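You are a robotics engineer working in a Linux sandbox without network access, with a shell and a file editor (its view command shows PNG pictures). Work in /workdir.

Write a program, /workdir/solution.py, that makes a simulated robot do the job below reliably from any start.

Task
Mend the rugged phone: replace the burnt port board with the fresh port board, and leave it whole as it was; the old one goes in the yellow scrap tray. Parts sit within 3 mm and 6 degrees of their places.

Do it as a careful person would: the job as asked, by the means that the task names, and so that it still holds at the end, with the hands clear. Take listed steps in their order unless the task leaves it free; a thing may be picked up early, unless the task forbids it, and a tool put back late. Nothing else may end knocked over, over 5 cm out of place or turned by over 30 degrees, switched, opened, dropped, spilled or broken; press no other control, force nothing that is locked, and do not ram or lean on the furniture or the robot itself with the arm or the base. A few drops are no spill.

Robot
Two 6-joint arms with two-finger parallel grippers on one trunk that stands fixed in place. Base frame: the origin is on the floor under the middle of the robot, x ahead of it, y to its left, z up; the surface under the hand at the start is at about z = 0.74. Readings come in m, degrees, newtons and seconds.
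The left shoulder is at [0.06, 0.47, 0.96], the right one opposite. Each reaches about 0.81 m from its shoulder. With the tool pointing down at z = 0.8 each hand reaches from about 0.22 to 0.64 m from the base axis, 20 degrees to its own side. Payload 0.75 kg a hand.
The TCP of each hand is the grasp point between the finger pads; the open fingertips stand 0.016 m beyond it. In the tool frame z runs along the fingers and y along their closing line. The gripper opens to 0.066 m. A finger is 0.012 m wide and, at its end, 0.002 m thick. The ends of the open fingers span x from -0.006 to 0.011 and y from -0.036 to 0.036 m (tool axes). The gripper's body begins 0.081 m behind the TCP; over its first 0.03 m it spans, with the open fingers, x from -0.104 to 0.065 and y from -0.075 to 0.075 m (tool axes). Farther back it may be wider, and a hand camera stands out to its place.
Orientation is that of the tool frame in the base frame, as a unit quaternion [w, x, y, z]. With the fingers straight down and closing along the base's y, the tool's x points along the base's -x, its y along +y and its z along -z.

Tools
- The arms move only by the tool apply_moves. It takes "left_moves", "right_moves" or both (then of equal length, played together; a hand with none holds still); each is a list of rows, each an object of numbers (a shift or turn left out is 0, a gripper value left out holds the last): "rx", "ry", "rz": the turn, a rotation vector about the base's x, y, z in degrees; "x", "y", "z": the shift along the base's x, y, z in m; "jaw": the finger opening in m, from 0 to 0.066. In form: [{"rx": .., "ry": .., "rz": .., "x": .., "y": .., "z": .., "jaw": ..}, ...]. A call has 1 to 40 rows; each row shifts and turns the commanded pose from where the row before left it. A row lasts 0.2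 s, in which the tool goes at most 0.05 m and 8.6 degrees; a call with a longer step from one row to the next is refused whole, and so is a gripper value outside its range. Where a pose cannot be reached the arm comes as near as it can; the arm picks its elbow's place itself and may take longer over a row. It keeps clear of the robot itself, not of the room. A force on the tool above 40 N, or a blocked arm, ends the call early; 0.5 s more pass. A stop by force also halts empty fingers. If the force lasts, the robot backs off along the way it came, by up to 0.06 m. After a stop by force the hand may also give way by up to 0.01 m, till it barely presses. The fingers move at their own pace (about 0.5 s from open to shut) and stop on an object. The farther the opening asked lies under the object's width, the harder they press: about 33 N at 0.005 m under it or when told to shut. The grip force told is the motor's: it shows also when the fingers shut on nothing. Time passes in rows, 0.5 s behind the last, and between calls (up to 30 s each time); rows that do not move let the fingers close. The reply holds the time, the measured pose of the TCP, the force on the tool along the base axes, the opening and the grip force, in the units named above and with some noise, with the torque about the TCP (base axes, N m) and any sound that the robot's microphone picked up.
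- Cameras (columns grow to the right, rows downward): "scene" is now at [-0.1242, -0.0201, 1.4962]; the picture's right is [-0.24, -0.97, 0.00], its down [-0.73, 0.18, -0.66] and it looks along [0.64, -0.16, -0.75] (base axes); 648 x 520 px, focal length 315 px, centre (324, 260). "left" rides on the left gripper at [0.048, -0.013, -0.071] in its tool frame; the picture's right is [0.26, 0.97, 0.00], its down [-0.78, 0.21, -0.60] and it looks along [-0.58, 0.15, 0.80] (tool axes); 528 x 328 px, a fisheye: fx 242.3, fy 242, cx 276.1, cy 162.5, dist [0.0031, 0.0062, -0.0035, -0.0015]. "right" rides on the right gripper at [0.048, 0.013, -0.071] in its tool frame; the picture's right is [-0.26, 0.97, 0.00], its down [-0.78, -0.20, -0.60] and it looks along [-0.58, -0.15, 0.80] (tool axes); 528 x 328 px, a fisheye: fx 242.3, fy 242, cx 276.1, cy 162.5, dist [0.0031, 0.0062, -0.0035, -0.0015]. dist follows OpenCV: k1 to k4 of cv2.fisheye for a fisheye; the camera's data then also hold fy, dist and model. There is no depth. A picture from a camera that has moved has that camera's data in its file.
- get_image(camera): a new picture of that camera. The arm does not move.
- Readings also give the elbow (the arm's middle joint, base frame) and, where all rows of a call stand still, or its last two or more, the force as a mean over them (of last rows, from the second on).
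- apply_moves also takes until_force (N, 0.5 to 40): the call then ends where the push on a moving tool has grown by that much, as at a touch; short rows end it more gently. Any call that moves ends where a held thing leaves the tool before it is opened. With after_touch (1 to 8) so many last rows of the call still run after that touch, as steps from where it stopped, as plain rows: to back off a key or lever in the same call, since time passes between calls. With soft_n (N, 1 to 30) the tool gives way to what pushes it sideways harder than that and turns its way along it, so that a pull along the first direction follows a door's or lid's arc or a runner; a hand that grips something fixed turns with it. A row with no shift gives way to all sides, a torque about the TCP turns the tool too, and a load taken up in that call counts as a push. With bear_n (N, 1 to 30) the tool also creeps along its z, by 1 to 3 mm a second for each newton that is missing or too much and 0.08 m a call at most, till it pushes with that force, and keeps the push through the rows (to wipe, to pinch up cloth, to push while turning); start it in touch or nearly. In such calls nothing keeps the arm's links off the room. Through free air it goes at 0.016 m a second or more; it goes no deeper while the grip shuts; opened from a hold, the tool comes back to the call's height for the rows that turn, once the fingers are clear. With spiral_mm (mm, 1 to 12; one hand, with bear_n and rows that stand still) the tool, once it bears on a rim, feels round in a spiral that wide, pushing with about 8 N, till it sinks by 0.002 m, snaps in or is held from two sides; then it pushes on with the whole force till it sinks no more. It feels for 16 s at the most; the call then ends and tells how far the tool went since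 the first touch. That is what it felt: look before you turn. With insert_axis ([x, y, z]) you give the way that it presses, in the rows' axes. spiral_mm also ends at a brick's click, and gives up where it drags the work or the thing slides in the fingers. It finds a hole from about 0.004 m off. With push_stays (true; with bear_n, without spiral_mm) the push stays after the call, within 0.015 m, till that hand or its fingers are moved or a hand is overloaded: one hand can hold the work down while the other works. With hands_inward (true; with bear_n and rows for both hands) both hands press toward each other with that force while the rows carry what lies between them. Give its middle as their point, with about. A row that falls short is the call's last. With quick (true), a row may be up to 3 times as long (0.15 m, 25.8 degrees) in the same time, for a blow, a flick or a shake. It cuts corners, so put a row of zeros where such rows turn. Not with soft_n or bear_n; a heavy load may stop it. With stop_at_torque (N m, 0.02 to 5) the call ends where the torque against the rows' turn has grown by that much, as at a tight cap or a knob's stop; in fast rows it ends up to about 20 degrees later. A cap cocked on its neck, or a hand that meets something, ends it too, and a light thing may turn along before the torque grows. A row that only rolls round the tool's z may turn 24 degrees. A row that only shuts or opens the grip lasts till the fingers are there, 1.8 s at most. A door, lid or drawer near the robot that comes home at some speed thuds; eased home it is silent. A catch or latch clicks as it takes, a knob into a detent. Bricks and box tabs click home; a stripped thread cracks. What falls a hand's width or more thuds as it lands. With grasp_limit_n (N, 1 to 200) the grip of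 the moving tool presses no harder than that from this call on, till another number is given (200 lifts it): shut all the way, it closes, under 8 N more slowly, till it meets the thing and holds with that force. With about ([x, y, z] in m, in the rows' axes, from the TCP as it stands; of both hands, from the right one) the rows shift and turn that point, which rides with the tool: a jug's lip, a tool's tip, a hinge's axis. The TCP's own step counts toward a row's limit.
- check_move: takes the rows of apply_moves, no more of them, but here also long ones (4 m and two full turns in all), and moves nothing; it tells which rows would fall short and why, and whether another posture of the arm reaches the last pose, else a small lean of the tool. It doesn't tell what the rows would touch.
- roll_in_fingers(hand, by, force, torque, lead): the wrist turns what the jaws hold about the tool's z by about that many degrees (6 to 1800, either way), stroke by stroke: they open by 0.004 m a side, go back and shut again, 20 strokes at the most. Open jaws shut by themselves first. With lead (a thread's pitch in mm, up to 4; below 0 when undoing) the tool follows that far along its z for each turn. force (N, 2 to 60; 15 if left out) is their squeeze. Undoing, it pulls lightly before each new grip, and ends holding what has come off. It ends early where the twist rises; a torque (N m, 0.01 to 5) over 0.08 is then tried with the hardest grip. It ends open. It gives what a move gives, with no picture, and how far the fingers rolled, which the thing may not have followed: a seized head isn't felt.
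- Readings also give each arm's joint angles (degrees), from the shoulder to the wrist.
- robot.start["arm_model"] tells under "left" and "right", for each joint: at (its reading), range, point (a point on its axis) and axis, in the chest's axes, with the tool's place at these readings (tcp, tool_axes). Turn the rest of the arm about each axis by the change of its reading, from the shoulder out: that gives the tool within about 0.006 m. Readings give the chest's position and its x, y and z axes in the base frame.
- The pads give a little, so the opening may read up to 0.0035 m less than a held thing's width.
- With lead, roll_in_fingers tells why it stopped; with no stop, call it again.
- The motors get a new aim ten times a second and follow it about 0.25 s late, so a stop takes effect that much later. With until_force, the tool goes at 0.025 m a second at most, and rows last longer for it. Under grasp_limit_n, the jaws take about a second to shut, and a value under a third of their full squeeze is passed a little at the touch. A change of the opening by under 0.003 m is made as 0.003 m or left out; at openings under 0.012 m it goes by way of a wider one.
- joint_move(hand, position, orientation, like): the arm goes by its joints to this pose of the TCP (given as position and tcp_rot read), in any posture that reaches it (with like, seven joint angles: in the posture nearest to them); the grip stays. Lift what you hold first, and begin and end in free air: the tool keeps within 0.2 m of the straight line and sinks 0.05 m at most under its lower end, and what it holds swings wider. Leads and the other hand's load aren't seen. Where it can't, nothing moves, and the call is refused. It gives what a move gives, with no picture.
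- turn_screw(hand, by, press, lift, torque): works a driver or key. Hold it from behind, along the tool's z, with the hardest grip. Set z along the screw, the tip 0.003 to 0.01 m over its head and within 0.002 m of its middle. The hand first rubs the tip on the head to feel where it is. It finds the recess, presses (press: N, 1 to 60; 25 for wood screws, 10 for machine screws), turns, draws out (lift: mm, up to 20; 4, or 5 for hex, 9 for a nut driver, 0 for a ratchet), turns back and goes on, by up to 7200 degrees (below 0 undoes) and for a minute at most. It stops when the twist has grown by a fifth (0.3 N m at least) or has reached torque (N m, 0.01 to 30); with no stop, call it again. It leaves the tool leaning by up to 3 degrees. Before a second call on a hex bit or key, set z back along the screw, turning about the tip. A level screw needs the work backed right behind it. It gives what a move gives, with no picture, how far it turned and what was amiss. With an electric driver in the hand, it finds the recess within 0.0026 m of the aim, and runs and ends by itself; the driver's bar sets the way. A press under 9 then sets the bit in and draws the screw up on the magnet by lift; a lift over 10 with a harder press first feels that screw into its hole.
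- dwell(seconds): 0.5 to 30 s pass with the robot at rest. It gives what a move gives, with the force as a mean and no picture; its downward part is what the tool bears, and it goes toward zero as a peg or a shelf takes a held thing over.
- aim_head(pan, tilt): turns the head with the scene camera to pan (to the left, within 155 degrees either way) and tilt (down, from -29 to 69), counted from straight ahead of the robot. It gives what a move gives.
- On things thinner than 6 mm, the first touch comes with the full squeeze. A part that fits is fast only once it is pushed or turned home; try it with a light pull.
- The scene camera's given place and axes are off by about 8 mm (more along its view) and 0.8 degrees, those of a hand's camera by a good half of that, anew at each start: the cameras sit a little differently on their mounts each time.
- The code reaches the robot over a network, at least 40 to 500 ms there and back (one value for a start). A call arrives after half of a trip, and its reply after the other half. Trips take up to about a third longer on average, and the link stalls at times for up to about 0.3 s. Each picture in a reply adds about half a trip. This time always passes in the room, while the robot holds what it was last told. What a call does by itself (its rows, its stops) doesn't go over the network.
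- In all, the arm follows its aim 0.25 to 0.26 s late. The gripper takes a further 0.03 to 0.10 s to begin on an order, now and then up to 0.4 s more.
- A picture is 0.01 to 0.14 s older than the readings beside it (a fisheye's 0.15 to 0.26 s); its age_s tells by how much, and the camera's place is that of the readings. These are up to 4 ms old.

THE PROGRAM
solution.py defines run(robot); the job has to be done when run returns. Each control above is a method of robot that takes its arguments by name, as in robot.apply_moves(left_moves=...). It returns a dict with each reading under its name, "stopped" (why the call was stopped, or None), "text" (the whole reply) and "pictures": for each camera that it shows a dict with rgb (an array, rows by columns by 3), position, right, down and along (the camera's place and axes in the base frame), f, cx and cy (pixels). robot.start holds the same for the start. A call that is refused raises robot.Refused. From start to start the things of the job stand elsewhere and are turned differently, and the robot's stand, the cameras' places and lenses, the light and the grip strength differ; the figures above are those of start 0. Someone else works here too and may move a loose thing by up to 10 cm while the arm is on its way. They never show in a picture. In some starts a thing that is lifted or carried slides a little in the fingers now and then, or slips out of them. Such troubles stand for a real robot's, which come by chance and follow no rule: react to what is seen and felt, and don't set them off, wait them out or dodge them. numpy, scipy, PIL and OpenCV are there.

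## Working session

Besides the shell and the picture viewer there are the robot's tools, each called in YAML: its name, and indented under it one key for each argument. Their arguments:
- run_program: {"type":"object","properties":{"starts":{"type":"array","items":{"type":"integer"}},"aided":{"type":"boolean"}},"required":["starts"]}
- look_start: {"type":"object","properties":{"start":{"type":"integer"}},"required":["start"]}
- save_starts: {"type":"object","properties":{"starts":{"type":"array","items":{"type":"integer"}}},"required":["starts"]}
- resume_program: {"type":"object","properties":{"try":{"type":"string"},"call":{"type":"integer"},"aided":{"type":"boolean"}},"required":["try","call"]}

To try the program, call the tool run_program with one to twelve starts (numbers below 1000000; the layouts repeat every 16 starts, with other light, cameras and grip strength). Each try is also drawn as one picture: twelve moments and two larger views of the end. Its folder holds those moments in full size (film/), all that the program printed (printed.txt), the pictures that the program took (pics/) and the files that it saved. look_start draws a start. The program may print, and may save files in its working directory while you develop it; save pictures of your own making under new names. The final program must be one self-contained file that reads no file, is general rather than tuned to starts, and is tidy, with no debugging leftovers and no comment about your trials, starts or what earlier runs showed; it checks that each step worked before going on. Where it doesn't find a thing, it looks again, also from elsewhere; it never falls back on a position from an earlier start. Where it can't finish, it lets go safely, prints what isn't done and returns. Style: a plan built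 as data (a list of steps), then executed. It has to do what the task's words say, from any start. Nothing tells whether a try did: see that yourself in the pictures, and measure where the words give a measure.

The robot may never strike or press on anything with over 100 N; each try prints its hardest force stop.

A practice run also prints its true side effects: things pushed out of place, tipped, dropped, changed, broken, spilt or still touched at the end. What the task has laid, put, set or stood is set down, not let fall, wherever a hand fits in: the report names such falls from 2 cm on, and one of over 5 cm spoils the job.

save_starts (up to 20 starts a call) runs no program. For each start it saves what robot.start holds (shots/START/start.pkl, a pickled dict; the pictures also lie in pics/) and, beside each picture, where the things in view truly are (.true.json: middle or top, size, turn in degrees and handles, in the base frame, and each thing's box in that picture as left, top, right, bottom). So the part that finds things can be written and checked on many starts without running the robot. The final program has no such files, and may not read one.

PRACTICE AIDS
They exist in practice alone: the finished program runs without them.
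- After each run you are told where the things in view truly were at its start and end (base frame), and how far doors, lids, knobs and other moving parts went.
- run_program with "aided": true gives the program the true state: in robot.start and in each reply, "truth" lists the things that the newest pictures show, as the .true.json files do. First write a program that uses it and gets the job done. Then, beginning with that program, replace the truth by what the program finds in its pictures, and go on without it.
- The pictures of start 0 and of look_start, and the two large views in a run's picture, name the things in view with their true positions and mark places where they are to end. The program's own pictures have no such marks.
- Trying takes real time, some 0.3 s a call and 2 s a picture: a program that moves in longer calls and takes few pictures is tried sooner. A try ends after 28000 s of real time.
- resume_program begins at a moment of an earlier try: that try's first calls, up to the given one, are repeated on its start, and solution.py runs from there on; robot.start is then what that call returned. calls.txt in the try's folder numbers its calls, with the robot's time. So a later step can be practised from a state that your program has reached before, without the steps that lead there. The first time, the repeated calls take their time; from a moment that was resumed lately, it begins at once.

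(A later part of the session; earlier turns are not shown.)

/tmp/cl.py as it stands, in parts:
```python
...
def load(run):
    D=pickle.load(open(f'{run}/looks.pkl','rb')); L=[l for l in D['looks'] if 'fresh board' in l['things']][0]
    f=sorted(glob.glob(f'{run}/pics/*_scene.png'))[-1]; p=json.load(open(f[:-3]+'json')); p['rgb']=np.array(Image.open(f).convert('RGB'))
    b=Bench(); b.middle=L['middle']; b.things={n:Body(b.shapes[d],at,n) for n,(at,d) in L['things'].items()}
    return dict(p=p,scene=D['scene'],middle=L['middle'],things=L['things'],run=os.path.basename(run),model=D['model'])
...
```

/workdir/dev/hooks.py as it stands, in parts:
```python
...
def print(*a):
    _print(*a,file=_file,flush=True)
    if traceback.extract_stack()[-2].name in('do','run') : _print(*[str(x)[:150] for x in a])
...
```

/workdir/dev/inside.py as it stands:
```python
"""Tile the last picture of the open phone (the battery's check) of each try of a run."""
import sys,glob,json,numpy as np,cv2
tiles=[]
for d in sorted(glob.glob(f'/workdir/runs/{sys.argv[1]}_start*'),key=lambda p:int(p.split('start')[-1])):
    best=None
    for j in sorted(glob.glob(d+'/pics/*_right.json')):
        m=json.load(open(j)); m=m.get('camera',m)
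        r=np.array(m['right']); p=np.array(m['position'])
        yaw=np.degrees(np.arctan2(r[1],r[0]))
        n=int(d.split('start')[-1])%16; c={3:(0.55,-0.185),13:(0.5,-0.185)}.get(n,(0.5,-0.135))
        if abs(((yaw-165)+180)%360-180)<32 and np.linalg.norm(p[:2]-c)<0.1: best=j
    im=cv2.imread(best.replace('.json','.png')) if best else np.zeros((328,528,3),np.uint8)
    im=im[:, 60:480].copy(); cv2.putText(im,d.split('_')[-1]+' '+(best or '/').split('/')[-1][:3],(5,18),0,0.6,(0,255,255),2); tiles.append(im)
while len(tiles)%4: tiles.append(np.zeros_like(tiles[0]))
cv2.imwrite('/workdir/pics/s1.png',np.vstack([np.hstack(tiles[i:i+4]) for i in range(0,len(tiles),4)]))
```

View /workdir/pics/s1.png

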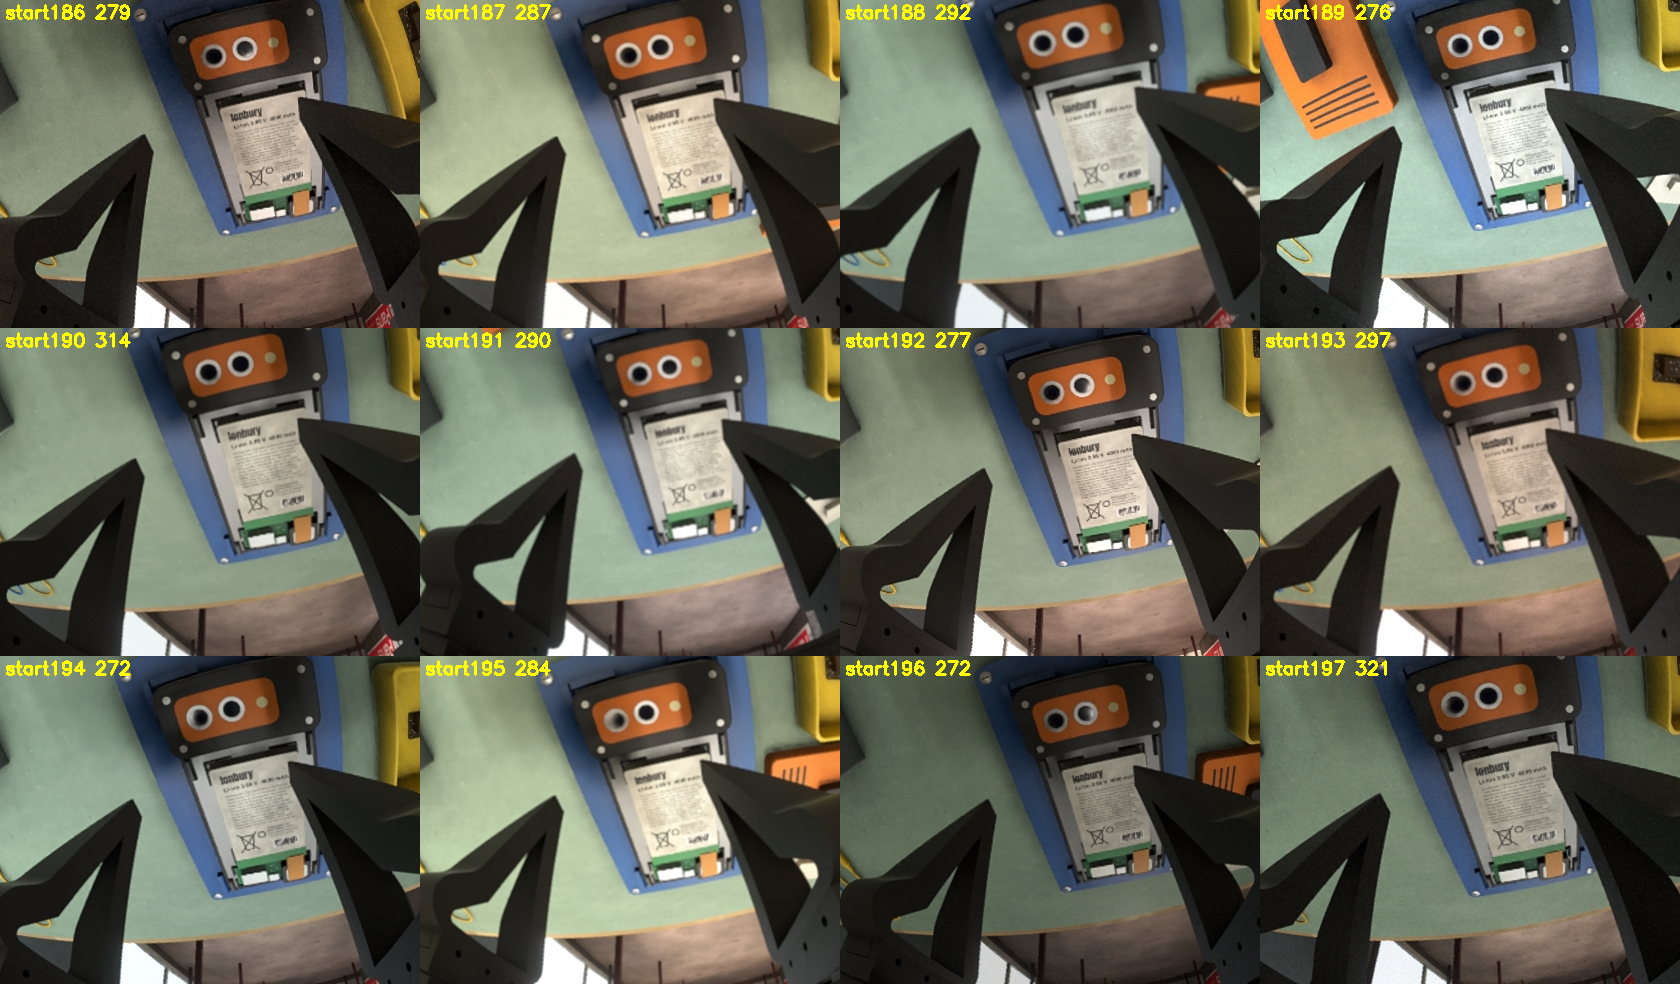

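run_program:
  starts: [198,199,200,201,202,203,204,205,206,207,208,209]

```text
start 198: the program ran to its end; ended at 459 s after 299 calls; force stops 0; side effects: none; picture: runs/081_start198/film.png
truly, at the start (base frame, m): fresh port board middle [0.357, -0.029, 0.756], turned -152.0 degrees; orange back cover middle [0.5, -0.116, 0.768], turned 180.0 degrees; yellow scrap tray top [0.35, -0.205, 0.744], turned -180.0 degrees; yellow scrap tray middle [0.35, -0.205, 0.752], turned -180.0 degrees; leaflet middle [0.492, -0.447, 0.873], turned -180.0 degrees; rugged phone middle [0.5, -0.135, 0.759], turned 180.0 degrees; board rest middle [0.357, -0.029, 0.746], turned -152.0 degrees
truly, at the end (base frame, m): fresh port board middle [0.5, -0.073, 0.761], turned -180.0 degrees; orange back cover middle [0.5, -0.116, 0.768], turned -180.0 degrees; burnt port board middle [0.351, -0.206, 0.748], turned -180.0 degrees; yellow scrap tray top [0.35, -0.205, 0.744], turned -180.0 degrees; yellow scrap tray middle [0.35, -0.205, 0.752], turned -180.0 degrees; board rest middle [0.357, -0.029, 0.746], turned -152.0 degrees; rugged phone middle [0.5, -0.135, 0.759], turned -180.0 degrees; leaflet middle [0.492, -0.447, 0.873], turned -180.0 degrees
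The phone is mended, and the burnt board lies in the tray.

start 199: the program ran to its end; ended at 425 s after 288 calls; force stops 0; side effects: none; picture: runs/081_start199/film.png
truly, at the start (base frame, m): fresh port board middle [0.329, -0.042, 0.756], turned -175.0 degrees; orange back cover middle [0.5, -0.116, 0.768], turned 180.0 degrees; yellow scrap tray top [0.35, -0.205, 0.744], turned -180.0 degrees; board rest middle [0.329, -0.042, 0.746], turned -175.0 degrees; rugged phone middle [0.5, -0.135, 0.759], turned 180.0 degrees; yellow scrap tray middle [0.35, -0.205, 0.752], turned -180.0 degrees; leaflet middle [0.536, -0.478, 0.873], turned 173.0 degrees
truly, at the end (base frame, m): fresh port board middle [0.5, -0.073, 0.761], turned -180.0 degrees; orange back cover middle [0.5, -0.116, 0.768], turned 180.0 degrees; burnt port board middle [0.351, -0.204, 0.748], turned 180.0 degrees; yellow scrap tray top [0.35, -0.205, 0.744], turned -180.0 degrees; board rest middle [0.329, -0.042, 0.746], turned -175.0 degrees; yellow scrap tray middle [0.35, -0.205, 0.752], turned -180.0 degrees; rugged phone middle [0.5, -0.135, 0.759], turned -180.0 degrees; leaflet middle [0.536, -0.478, 0.873], turned 173.0 degrees
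The phone is mended, and the burnt board lies in the tray.

start 200: the program ran to its end; ended at 389 s after 291 calls; force stops 0; side effects: none; picture: runs/081_start200/film.png
truly, at the start (base frame, m): fresh port board middle [0.374, -0.074, 0.756], turned -177.0 degrees; orange back cover middle [0.5, -0.116, 0.768], turned 180.0 degrees; yellow scrap tray top [0.35, -0.205, 0.744], turned -180.0 degrees; board rest middle [0.374, -0.074, 0.746], turned -177.0 degrees; leaflet middle [0.497, -0.483, 0.873], turned 176.0 degrees; yellow scrap tray middle [0.35, -0.205, 0.752], turned -180.0 degrees; rugged phone middle [0.5, -0.135, 0.759], turned 180.0 degrees
truly, at the end (base frame, m): fresh port board middle [0.499, -0.073, 0.761], turned 180.0 degrees; orange back cover middle [0.5, -0.116, 0.768], turned -180.0 degrees; burnt port board middle [0.348, -0.208, 0.748], turned 179.0 degrees; yellow scrap tray top [0.349, -0.207, 0.744], turned 179.0 degrees; board rest middle [0.374, -0.074, 0.746], turned -177.0 degrees; yellow scrap tray middle [0.349, -0.207, 0.752], turned 179.0 degrees; rugged phone middle [0.5, -0.135, 0.759], turned -180.0 degrees; leaflet middle [0.497, -0.483, 0.873], turned 176.0 degrees
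The phone is mended, and the burnt board lies in the tray.

start 201: the simulator could not run this start; take another

start 202: the program ran to its end; ended at 441 s after 317 calls; force stops 0; side effects: none; picture: runs/081_start202/film.png
truly, at the start (base frame, m): fresh port board middle [0.32, -0.049, 0.756], turned 169.0 degrees; orange back cover middle [0.5, -0.116, 0.768], turned 180.0 degrees; yellow scrap tray top [0.374, -0.181, 0.744], turned 112.0 degrees; leaflet middle [0.511, -0.468, 0.873], turned 178.0 degrees; yellow scrap tray middle [0.374, -0.181, 0.752], turned 112.0 degrees; rugged phone middle [0.5, -0.135, 0.759], turned 180.0 degrees; board rest middle [0.32, -0.049, 0.746], turned 169.0 degrees
truly, at the end (base frame, m): fresh port board middle [0.5, -0.073, 0.761], turned -180.0 degrees; orange back cover middle [0.5, -0.116, 0.768], turned 180.0 degrees; burnt port board middle [0.375, -0.18, 0.748], turned 113.0 degrees; yellow scrap tray top [0.374, -0.181, 0.744], turned 112.0 degrees; board rest middle [0.32, -0.049, 0.746], turned 169.0 degrees; yellow scrap tray middle [0.374, -0.181, 0.752], turned 112.0 degrees; rugged phone middle [0.5, -0.135, 0.759], turned -180.0 degrees; leaflet middle [0.511, -0.468, 0.873], turned 178.0 degrees
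put the battery back: the battery slipped out of the fingers
The phone is mended, and the burnt board lies in the tray.

start 203: the program ran to its end; ended at 445 s after 315 calls; force stops 0; side effects: none; picture: runs/081_start203/film.png
truly, at the start (base frame, m): fresh port board middle [0.323, -0.102, 0.756], turned 168.0 degrees; orange back cover middle [0.5, -0.116, 0.768], turned 180.0 degrees; yellow scrap tray top [0.35, -0.205, 0.744], turned -180.0 degrees; leaflet middle [0.501, -0.423, 0.873], turned 165.0 degrees; board rest middle [0.323, -0.102, 0.746], turned 168.0 degrees; yellow scrap tray middle [0.35, -0.205, 0.752], turned -180.0 degrees; rugged phone middle [0.5, -0.135, 0.759], turned 180.0 degrees
truly, at the end (base frame, m): fresh port board middle [0.5, -0.073, 0.761], turned 180.0 degrees; orange back cover middle [0.5, -0.116, 0.768], turned -180.0 degrees; burnt port board middle [0.35, -0.205, 0.748], turned 180.0 degrees; yellow scrap tray top [0.35, -0.205, 0.744], turned 180.0 degrees; board rest middle [0.323, -0.102, 0.746], turned 168.0 degrees; yellow scrap tray middle [0.35, -0.205, 0.752], turned 180.0 degrees; rugged phone middle [0.5, -0.135, 0.759], turned -180.0 degrees; leaflet middle [0.501, -0.423, 0.873], turned 165.0 degrees
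take the cover off: the cover slipped out of the fingers
The phone is mended, and the burnt board lies in the tray.

start 204: the program ran to its end; ended at 410 s after 303 calls; force stops 0; side effects: none; picture: runs/081_start204/film.png
truly, at the start (base frame, m): fresh port board middle [0.344, -0.019, 0.756], turned 169.0 degrees; orange back cover middle [0.5, -0.116, 0.768], turned -180.0 degrees; yellow scrap tray top [0.35, -0.205, 0.744], turned -180.0 degrees; board rest middle [0.344, -0.019, 0.746], turned 169.0 degrees; yellow scrap tray middle [0.35, -0.205, 0.752], turned -180.0 degrees; rugged phone middle [0.5, -0.135, 0.759], turned -180.0 degrees; leaflet middle [0.545, -0.433, 0.873], turned -174.0 degrees
truly, at the end (base frame, m): fresh port board middle [0.5, -0.073, 0.761], turned -179.0 degrees; orange back cover middle [0.5, -0.115, 0.768], turned -180.0 degrees; burnt port board middle [0.35, -0.205, 0.748], turned 180.0 degrees; yellow scrap tray top [0.35, -0.205, 0.744], turned -180.0 degrees; yellow scrap tray middle [0.35, -0.205, 0.752], turned -180.0 degrees; board rest middle [0.344, -0.019, 0.746], turned 169.0 degrees; rugged phone middle [0.5, -0.135, 0.759], turned -180.0 degrees; leaflet middle [0.545, -0.433, 0.873], turned -174.0 degrees
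The phone is mended, and the burnt board lies in the tray.

start 205: the program ran to its end; ended at 405 s after 285 calls; force stops 0; side effects: none; picture: runs/081_start205/film.png
truly, at the start (base frame, m): fresh port board middle [0.333, -0.074, 0.756], turned 155.0 degrees; orange back cover middle [0.5, -0.166, 0.768], turned 180.0 degrees; yellow scrap tray top [0.35, -0.255, 0.744], turned -180.0 degrees; leaflet middle [0.501, -0.518, 0.873], turned 178.0 degrees; board rest middle [0.333, -0.074, 0.746], turned 155.0 degrees; yellow scrap tray middle [0.35, -0.255, 0.752], turned -180.0 degrees; rugged phone middle [0.5, -0.185, 0.759], turned 180.0 degrees
truly, at the end (base frame, m): fresh port board middle [0.5, -0.123, 0.761], turned -180.0 degrees; orange back cover middle [0.5, -0.166, 0.768], turned 180.0 degrees; burnt port board middle [0.349, -0.256, 0.748], turned 180.0 degrees; yellow scrap tray top [0.35, -0.255, 0.744], turned 180.0 degrees; yellow scrap tray middle [0.35, -0.255, 0.752], turned 180.0 degrees; board rest middle [0.333, -0.074, 0.746], turned 155.0 degrees; rugged phone middle [0.5, -0.185, 0.759], turned 180.0 degrees; leaflet middle [0.501, -0.518, 0.873], turned 178.0 degrees
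The phone is mended, and the burnt board lies in the tray.

start 206: the program ran to its end; ended at 519 s after 355 calls; force stops 0; side effects: none; picture: runs/081_start206/film.png
truly, at the start (base frame, m): fresh port board middle [0.328, -0.08, 0.756], turned -174.0 degrees; orange back cover middle [0.5, -0.116, 0.768], turned 180.0 degrees; yellow scrap tray top [0.35, -0.205, 0.744], turned -180.0 degrees; board rest middle [0.328, -0.08, 0.746], turned -174.0 degrees; leaflet middle [0.517, -0.459, 0.873], turned -179.0 degrees; rugged phone middle [0.5, -0.135, 0.759], turned 180.0 degrees; yellow scrap tray middle [0.35, -0.205, 0.752], turned -180.0 degrees
truly, at the end (base frame, m): fresh port board middle [0.499, -0.073, 0.761], turned -180.0 degrees; orange back cover middle [0.5, -0.116, 0.768], turned -180.0 degrees; burnt port board middle [0.349, -0.204, 0.748], turned 180.0 degrees; yellow scrap tray top [0.35, -0.205, 0.744], turned -180.0 degrees; board rest middle [0.328, -0.08, 0.746], turned -174.0 degrees; yellow scrap tray middle [0.35, -0.205, 0.752], turned -180.0 degrees; rugged phone middle [0.5, -0.135, 0.759], turned -180.0 degrees; leaflet middle [0.517, -0.459, 0.873], turned -179.0 degrees
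put the battery back: the battery isn't in its seat
The phone is mended, and the burnt board lies in the tray.

start 207: the program ran to its end; ended at 488 s after 297 calls; force stops 0; side effects: none; picture: runs/081_start207/film.png
truly, at the start (base frame, m): fresh port board middle [0.343, -0.038, 0.756], turned -165.0 degrees; orange back cover middle [0.5, -0.116, 0.768], turned 180.0 degrees; yellow scrap tray top [0.35, -0.205, 0.744], turned -180.0 degrees; board rest middle [0.343, -0.038, 0.746], turned -165.0 degrees; yellow scrap tray middle [0.35, -0.205, 0.752], turned -180.0 degrees; rugged phone middle [0.5, -0.135, 0.759], turned 180.0 degrees; leaflet middle [0.52, -0.443, 0.873], turned 168.0 degrees
truly, at the end (base frame, m): fresh port board middle [0.501, -0.073, 0.761], turned -180.0 degrees; orange back cover middle [0.5, -0.115, 0.768], turned 180.0 degrees; burnt port board middle [0.35, -0.206, 0.748], turned -180.0 degrees; yellow scrap tray top [0.35, -0.205, 0.744], turned -180.0 degrees; board rest middle [0.343, -0.038, 0.746], turned -165.0 degrees; yellow scrap tray middle [0.35, -0.205, 0.752], turned -180.0 degrees; rugged phone middle [0.5, -0.135, 0.759], turned 180.0 degrees; leaflet middle [0.52, -0.443, 0.873], turned 168.0 degrees
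The phone is mended, and the burnt board lies in the tray.

start 208: the program ran to its end; ended at 394 s after 283 calls; force stops 0; side effects: none; picture: runs/081_start208/film.png
truly, at the start (base frame, m): fresh port board middle [0.36, -0.07, 0.756], turned -150.0 degrees; orange back cover middle [0.5, -0.116, 0.768], turned -180.0 degrees; yellow scrap tray top [0.35, -0.205, 0.744], turned -180.0 degrees; yellow scrap tray middle [0.35, -0.205, 0.752], turned -180.0 degrees; rugged phone middle [0.5, -0.135, 0.759], turned -180.0 degrees; board rest middle [0.36, -0.07, 0.746], turned -150.0 degrees; leaflet middle [0.529, -0.468, 0.873], turned 174.0 degrees
truly, at the end (base frame, m): fresh port board middle [0.499, -0.073, 0.761], turned -180.0 degrees; orange back cover middle [0.5, -0.116, 0.768], turned -180.0 degrees; burnt port board middle [0.349, -0.205, 0.748], turned 179.0 degrees; yellow scrap tray top [0.35, -0.205, 0.744], turned -180.0 degrees; board rest middle [0.36, -0.07, 0.746], turned -150.0 degrees; yellow scrap tray middle [0.35, -0.205, 0.752], turned -180.0 degrees; rugged phone middle [0.5, -0.135, 0.759], turned -180.0 degrees; leaflet middle [0.529, -0.468, 0.873], turned 174.0 degrees
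The phone is mended, and the burnt board lies in the tray.

start 209: the program ran to its end; ended at 442 s after 289 calls; force stops 0; side effects: none; picture: runs/081_start209/film.png
truly, at the start (base frame, m): fresh port board middle [0.348, -0.057, 0.756], turned 169.0 degrees; orange back cover middle [0.5, -0.116, 0.768], turned -180.0 degrees; yellow scrap tray top [0.37, -0.181, 0.744], turned 174.0 degrees; board rest middle [0.348, -0.057, 0.746], turned 169.0 degrees; yellow scrap tray middle [0.37, -0.181, 0.752], turned 174.0 degrees; rugged phone middle [0.5, -0.135, 0.759], turned -180.0 degrees; leaflet middle [0.505, -0.464, 0.873], turned -175.0 degrees
truly, at the end (base frame, m): fresh port board middle [0.5, -0.073, 0.761], turned -180.0 degrees; orange back cover middle [0.5, -0.116, 0.768], turned -180.0 degrees; burnt port board middle [0.371, -0.181, 0.748], turned 173.0 degrees; yellow scrap tray top [0.37, -0.181, 0.744], turned 174.0 degrees; board rest middle [0.348, -0.057, 0.746], turned 169.0 degrees; yellow scrap tray middle [0.37, -0.181, 0.752], turned 174.0 degrees; rugged phone middle [0.5, -0.135, 0.759], turned -180.0 degrees; leaflet middle [0.505, -0.464, 0.873], turned -175.0 degrees
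The phone is mended, and the burnt board lies in the tray.
```

```bash
cd /workdir && ls -d runs/081_* && ls -la runs/081_start201 2>&1 | head; ls runs/081_start201/pics 2>/dev/null | wc -l; tail -5 runs/081_start201/calls.txt 2>&1; cat runs/081_start201/printed.txt 2>&1; ls -d runs/*start169* ; ls -la runs/*start169* | head; python3 dev/inside.py 081
```

```text
runs/081_start198
runs/081_start199
runs/081_start200
runs/081_start202
runs/081_start203
runs/081_start204
runs/081_start205
runs/081_start206
runs/081_start207
runs/081_start208
runs/081_start209
ls: cannot access 'runs/081_start201': No such file or directory
0
tail: cannot open 'runs/081_start201/calls.txt' for reading: No such file or directory
cat: runs/081_start201/printed.txt: No such file or directoryls: cannot access 'runs/*start169*': No such file or directory
ls: cannot access 'runs/*start169*': No such file or directory
```

View /workdir/pics/s1.png

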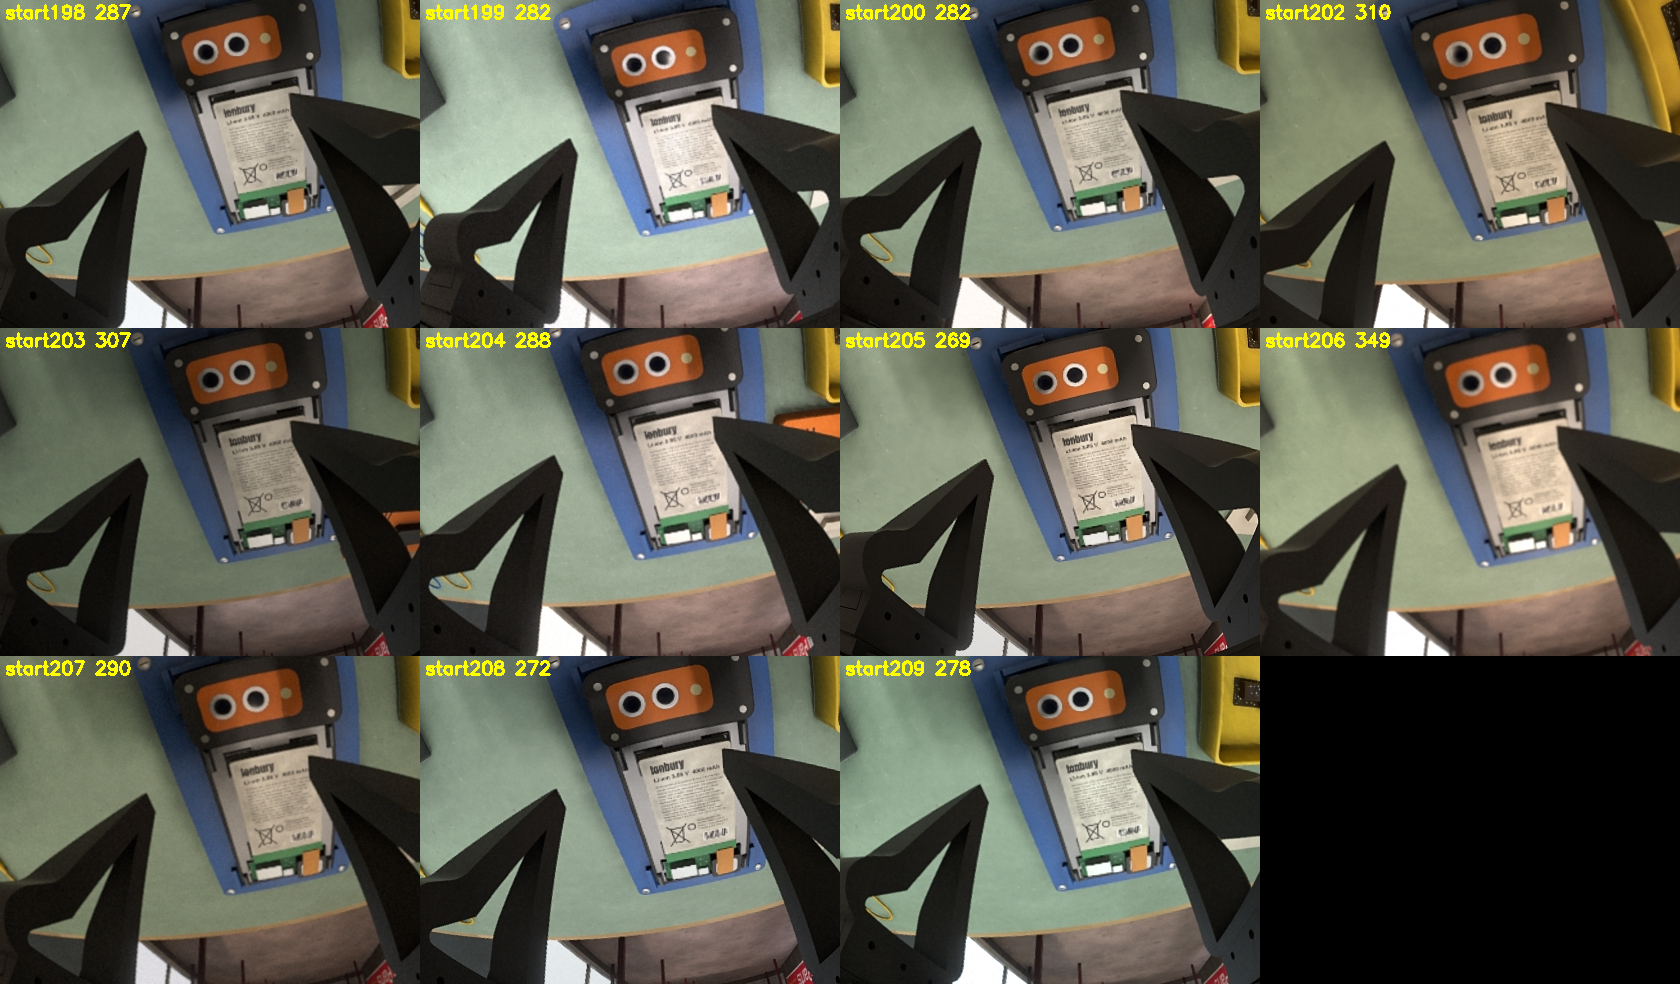

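save_starts:
  starts: [201,169]

```text
start 201: the simulator could not run this start; take another
start 169: the simulator could not run this start; take another
```

run_program:
  starts: [201,217,233,249]

```text
start 201: the simulator could not run this start; take another

start 217: the program ran to its end; ended at 520 s after 353 calls; force stops 0; side effects: none; picture: runs/083_start217/film.png
truly, at the start (base frame, m): fresh port board middle [0.345, -0.08, 0.756], turned 170.0 degrees; orange back cover middle [0.5, -0.116, 0.768], turned -180.0 degrees; yellow scrap tray top [0.35, -0.205, 0.744], turned -180.0 degrees; board rest middle [0.345, -0.08, 0.746], turned 170.0 degrees; yellow scrap tray middle [0.35, -0.205, 0.752], turned -180.0 degrees; rugged phone middle [0.5, -0.135, 0.759], turned -180.0 degrees; leaflet middle [0.543, -0.435, 0.873], turned 162.0 degrees
truly, at the end (base frame, m): fresh port board middle [0.5, -0.073, 0.761], turned -180.0 degrees; orange back cover middle [0.5, -0.115, 0.768], turned -180.0 degrees; burnt port board middle [0.349, -0.204, 0.748], turned 180.0 degrees; yellow scrap tray top [0.35, -0.205, 0.744], turned -180.0 degrees; board rest middle [0.345, -0.08, 0.746], turned 170.0 degrees; yellow scrap tray middle [0.35, -0.205, 0.752], turned -180.0 degrees; rugged phone middle [0.5, -0.134, 0.759], turned -180.0 degrees; leaflet middle [0.543, -0.435, 0.873], turned 162.0 degrees
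put the battery back: the battery slipped out of the fingers
put the battery back: the battery slipped out of the fingers
The phone is mended, and the burnt board lies in the tray.

start 233: the program ran to its end; ended at 518 s after 285 calls; force stops 0; side effects: none; picture: runs/083_start233/film.png
truly, at the start (base frame, m): fresh port board middle [0.345, -0.08, 0.756], turned 170.0 degrees; orange back cover middle [0.5, -0.116, 0.768], turned -180.0 degrees; yellow scrap tray top [0.35, -0.205, 0.744], turned -180.0 degrees; board rest middle [0.345, -0.08, 0.746], turned 170.0 degrees; yellow scrap tray middle [0.35, -0.205, 0.752], turned -180.0 degrees; rugged phone middle [0.5, -0.135, 0.759], turned -180.0 degrees; leaflet middle [0.543, -0.435, 0.873], turned 162.0 degrees
truly, at the end (base frame, m): fresh port board middle [0.501, -0.073, 0.761], turned -180.0 degrees; orange back cover middle [0.5, -0.115, 0.768], turned -180.0 degrees; burnt port board middle [0.349, -0.205, 0.748], turned 179.0 degrees; yellow scrap tray top [0.35, -0.205, 0.744], turned -180.0 degrees; board rest middle [0.345, -0.08, 0.746], turned 170.0 degrees; yellow scrap tray middle [0.35, -0.205, 0.752], turned -180.0 degrees; rugged phone middle [0.5, -0.134, 0.759], turned -180.0 degrees; leaflet middle [0.543, -0.435, 0.873], turned 162.0 degrees
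The phone is mended, and the burnt board lies in the tray.

start 249: the program ran to its end; ended at 449 s after 336 calls; force stops 0; side effects: none; picture: runs/083_start249/film.png
truly, at the start (base frame, m): fresh port board middle [0.345, -0.08, 0.756], turned 170.0 degrees; orange back cover middle [0.5, -0.116, 0.768], turned 180.0 degrees; yellow scrap tray top [0.35, -0.205, 0.744], turned -180.0 degrees; board rest middle [0.345, -0.08, 0.746], turned 170.0 degrees; leaflet middle [0.543, -0.436, 0.873], turned 162.0 degrees; rugged phone middle [0.5, -0.135, 0.759], turned 180.0 degrees; yellow scrap tray middle [0.35, -0.205, 0.752], turned -180.0 degrees
truly, at the end (base frame, m): fresh port board middle [0.5, -0.072, 0.761], turned -180.0 degrees; orange back cover middle [0.5, -0.115, 0.768], turned 180.0 degrees; burnt port board middle [0.351, -0.206, 0.748], turned -180.0 degrees; yellow scrap tray top [0.35, -0.205, 0.744], turned -180.0 degrees; board rest middle [0.345, -0.08, 0.746], turned 170.0 degrees; yellow scrap tray middle [0.35, -0.205, 0.752], turned -180.0 degrees; rugged phone middle [0.5, -0.135, 0.759], turned -180.0 degrees; leaflet middle [0.543, -0.436, 0.873], turned 162.0 degrees
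The phone is mended, and the burnt board lies in the tray.
```

```bash
cd /workdir && python3 dev/inside.py 083 && cp pics/s1.png pics/s2.png && sed -n '/^PLAN\|^def plan\|^def run/,$p' solution.py | head -150; head -5 runs/083_start233/calls.txt | cut -c1-200
```

```text
PLAN = [
    Step("make the arms ready", Job.make_ready),
    Step("calibrate the hand's camera", Job.calibrate),
    Step("find the phone", Job.find_phone),
    Step("find the tray and the fresh board", Job.survey),
    Step("take the cover off", Job.lay_aside, ["cover"]),
    Step("take the battery out", Job.lay_aside, ["battery"]),
    Step("take the speaker out", Job.lay_aside, ["speaker"]),
    Step("put the burnt board in the tray", Job.scrap, ["burnt board"]),
    Step("put the fresh board in", Job.put_in, ["fresh board"]),
    Step("put the speaker back", Job.put_in, ["speaker"]),
    Step("put the battery back", Job.put_in, ["battery"]),
    Step("press the cover home", Job.close_up),
    Step("put the tray back if it was slid aside", Job.put_tray_back),
    Step("draw the hand away", Job.withdraw),
]


def run(robot):
    job = Job(robot)
    for index, step in enumerate(PLAN):
        if not job.do(step):
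            job.give_up()
            print("Not done: " + "; ".join(left.words for left in PLAN[index:]) + ".")
            return
    print("The phone is mended, and the burnt board lies in the tray.")
1 2.4 s apply_moves
2 3.6 s joint_move
3 5.0 s apply_moves
4 7.0 s apply_moves
5 7.5 s get_image
```

View /workdir/pics/s2.png

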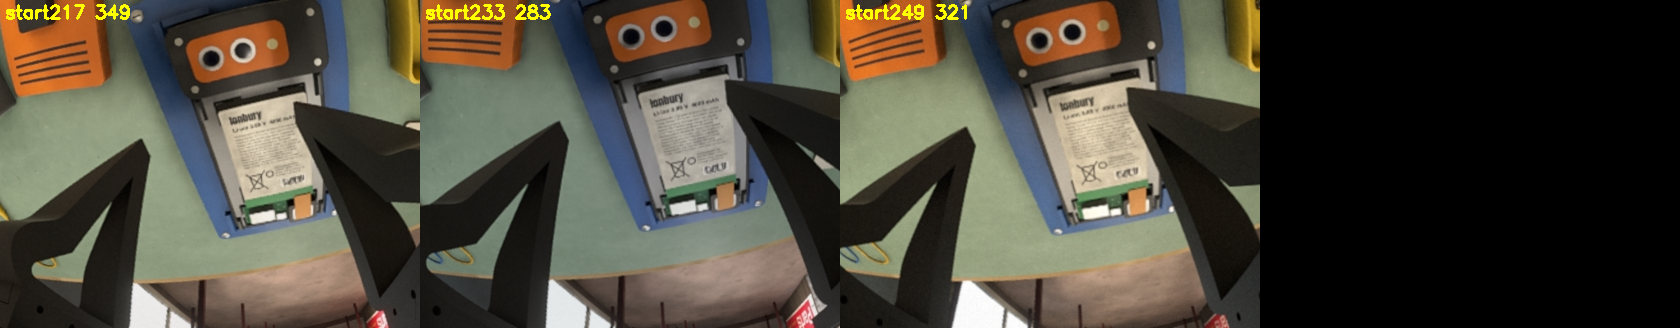

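```bash
cd /workdir && grep -n -i "speaker" solution.py | head -20
cat > dev/portend.py <<'EOF'
"""Port end of the open phone in the last seat check of each try, enlarged."""
import sys,glob,json,numpy as np,cv2
tiles=[]
ds=[d for r in sys.argv[1:] for d in sorted(glob.glob(f'/workdir/runs/{r}_start*'),key=lambda p:int(p.split('start')[-1]))]
for d in ds:
    hits=[]
    for j in sorted(glob.glob(d+'/pics/*_right.json')):
        m=json.load(open(j)); m=m.get('camera',m)
        r=np.array(m['right']); p=np.array(m['position'])
        yaw=np.degrees(np.arctan2(r[1],r[0]))
        n=int(d.split('start')[-1])%16; c={3:(0.55,-0.185),13:(0.5,-0.185)}.get(n,(0.5,-0.135))
        if abs(((yaw-165)+180)%360-180)<32 and np.linalg.norm(p[:2]-c)<0.1: hits.append(j)
    im=cv2.imread(hits[-1].replace('.json','.png'))
    im=cv2.resize(im[165:245,270:400],None,fx=2.1,fy=2.1,interpolation=cv2.INTER_CUBIC)
    cv2.putText(im,d.split('start')[-1],(3,16),0,0.55,(0,255,255),2); tiles.append(im)
    if d==ds[0]: print(hits)
while len(tiles)%6: tiles.append(np.zeros_like(tiles[0]))
cv2.imwrite('/workdir/pics/s3.png',np.vstack([np.hstack(tiles[i:i+6]) for i in range(0,len(tiles),6)]))
EOF
python3 dev/portend.py 080 081 083
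```

```text
170:    "speaker": [(0, 0, 21.85, 19.85, 2.4, 0, 7.8, "black", "foot"), (0, 0, 16.25, 14.15, 3.4, 7.8, 8.1, "steel")],
171:    "upturned speaker": [(0, 0, 21.85, 19.85, 2.4, 0, 8.1, "sheen", "foot", "soft")],
172:    "speaker on edge": [(0, 0, 7.8, 20.85, 0, 0, 20.85, "black", "foot", "soft"),
181:# The speaker is so small that it may tumble if it falls; these are the forms in which it is then found.
182:FORMS = {"speaker": ["speaker", "upturned speaker", "speaker on edge"]}
211:    "speaker": part((-16.7, 62, 8.3), 3.0, (1.8, 1.2, 1.5, 4.5)),
219:    "speaker": grasps((0, 0, 4.4), 12, [(0, 18.8, 28, 0), (90, 20.8, 30, 0)]),
220:    "upturned speaker": grasps((0, 0, 4), -31, [(0, 19.8, 30, 0), (90, 19.8, 30, 0)], ahead=2, turning=0),
221:    "speaker on edge": grasps((0, 0, 12), 0, [(0, 19.8, 30, 0)]),
838:MOST_TURNED = {"speaker": 45, "upturned speaker": 45, "fresh board": 180}
900:        for name in ("cover", "battery", "speaker", "burnt board"):
1688:    Step("take the speaker out", Job.lay_aside, ["speaker"]),
1691:    Step("put the speaker back", Job.put_in, ["speaker"]),
['/workdir/runs/080_start186/pics/073_right.json', '/workdir/runs/080_start186/pics/075_right.json', '/workdir/runs/080_start186/pics/079_right.json', '/workdir/runs/080_start186/pics/081_right.json', '/workdir/runs/080_start186/pics/091_right.json', '/workdir/runs/080_start186/pics/093_right.json', '/workdir/runs/080_start186/pics/266_right.json', '/workdir/runs/080_start186/pics/268_right.json', '/workdir/runs/080_start186/pics/271_right.json', '/workdir/runs/080_start186/pics/277_right.json', '/workdir/runs/080_start186/pics/279_right.json']
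```

View /workdir/pics/s3.png

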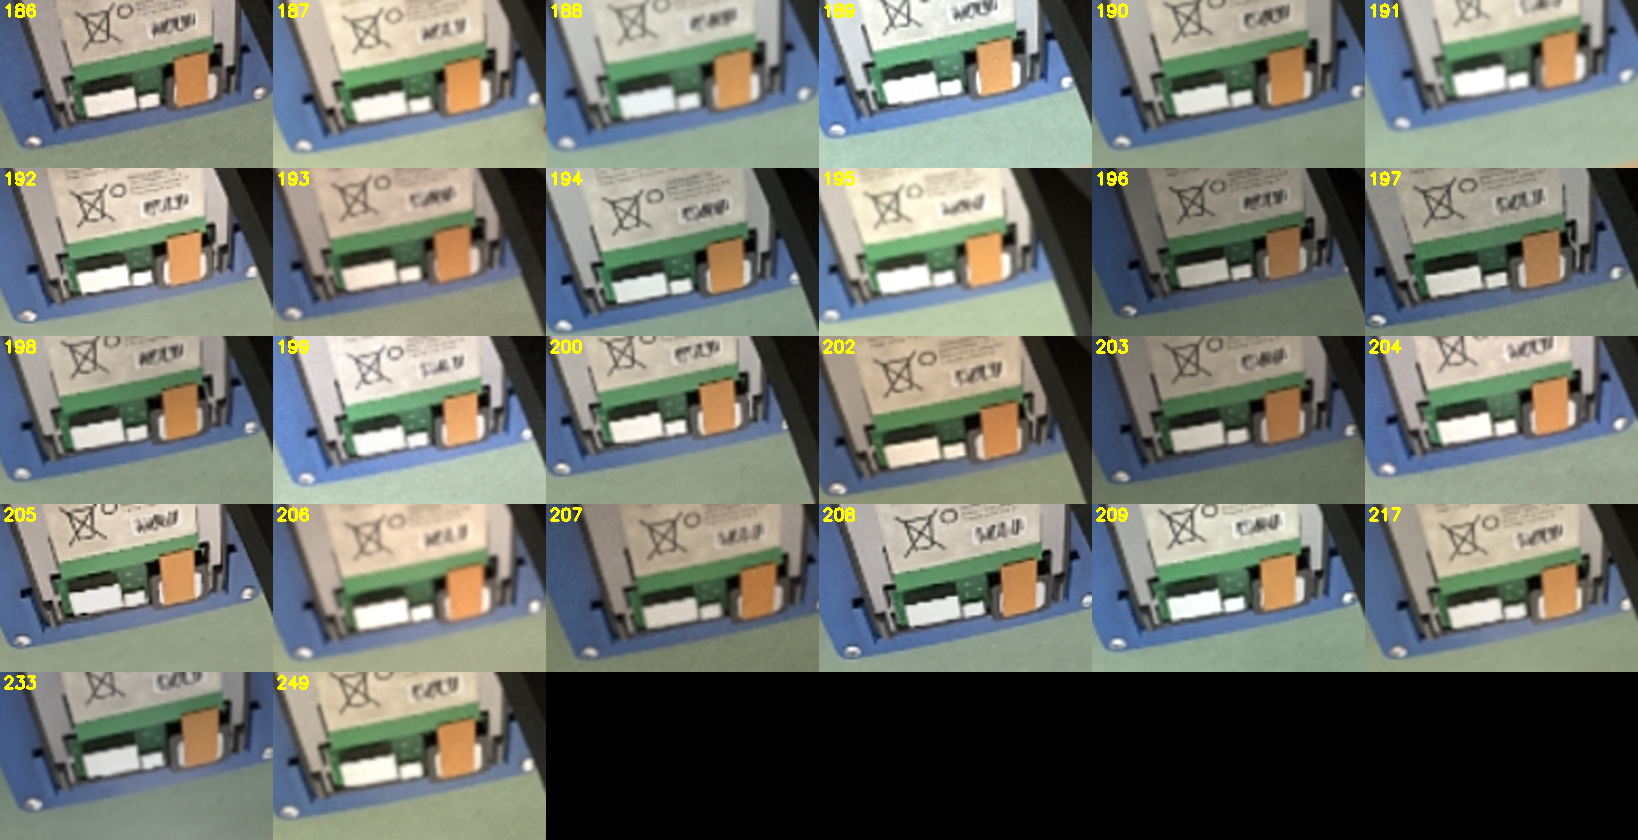

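```bash
cd /workdir && cmp solution.py old/solution_080.py && echo unchanged && python3 -m py_compile solution.py && grep -n "open(\|truth\|imread\|pickle\|np.load" solution.py; grep -v "^The phone is mended" runs/08[013]_start*/printed.txt | grep -v ':$'; grep -l "The phone is mended" runs/08[013]_start*/printed.txt | wc -l
```

```text
unchanged
runs/080_start190/printed.txt:put the battery back: the battery slipped out of the fingers
runs/080_start190/printed.txt:press the cover home: the cover slipped out of the fingers
runs/080_start193/printed.txt:put the battery back: the battery slipped out of the fingers
runs/080_start197/printed.txt:put the speaker back: the speaker isn't in its seat
runs/081_start202/printed.txt:put the battery back: the battery slipped out of the fingers
runs/081_start203/printed.txt:take the cover off: the cover slipped out of the fingers
runs/081_start206/printed.txt:put the battery back: the battery isn't in its seat
runs/083_start217/printed.txt:put the battery back: the battery slipped out of the fingers
runs/083_start217/printed.txt:put the battery back: the battery slipped out of the fingers
26
```

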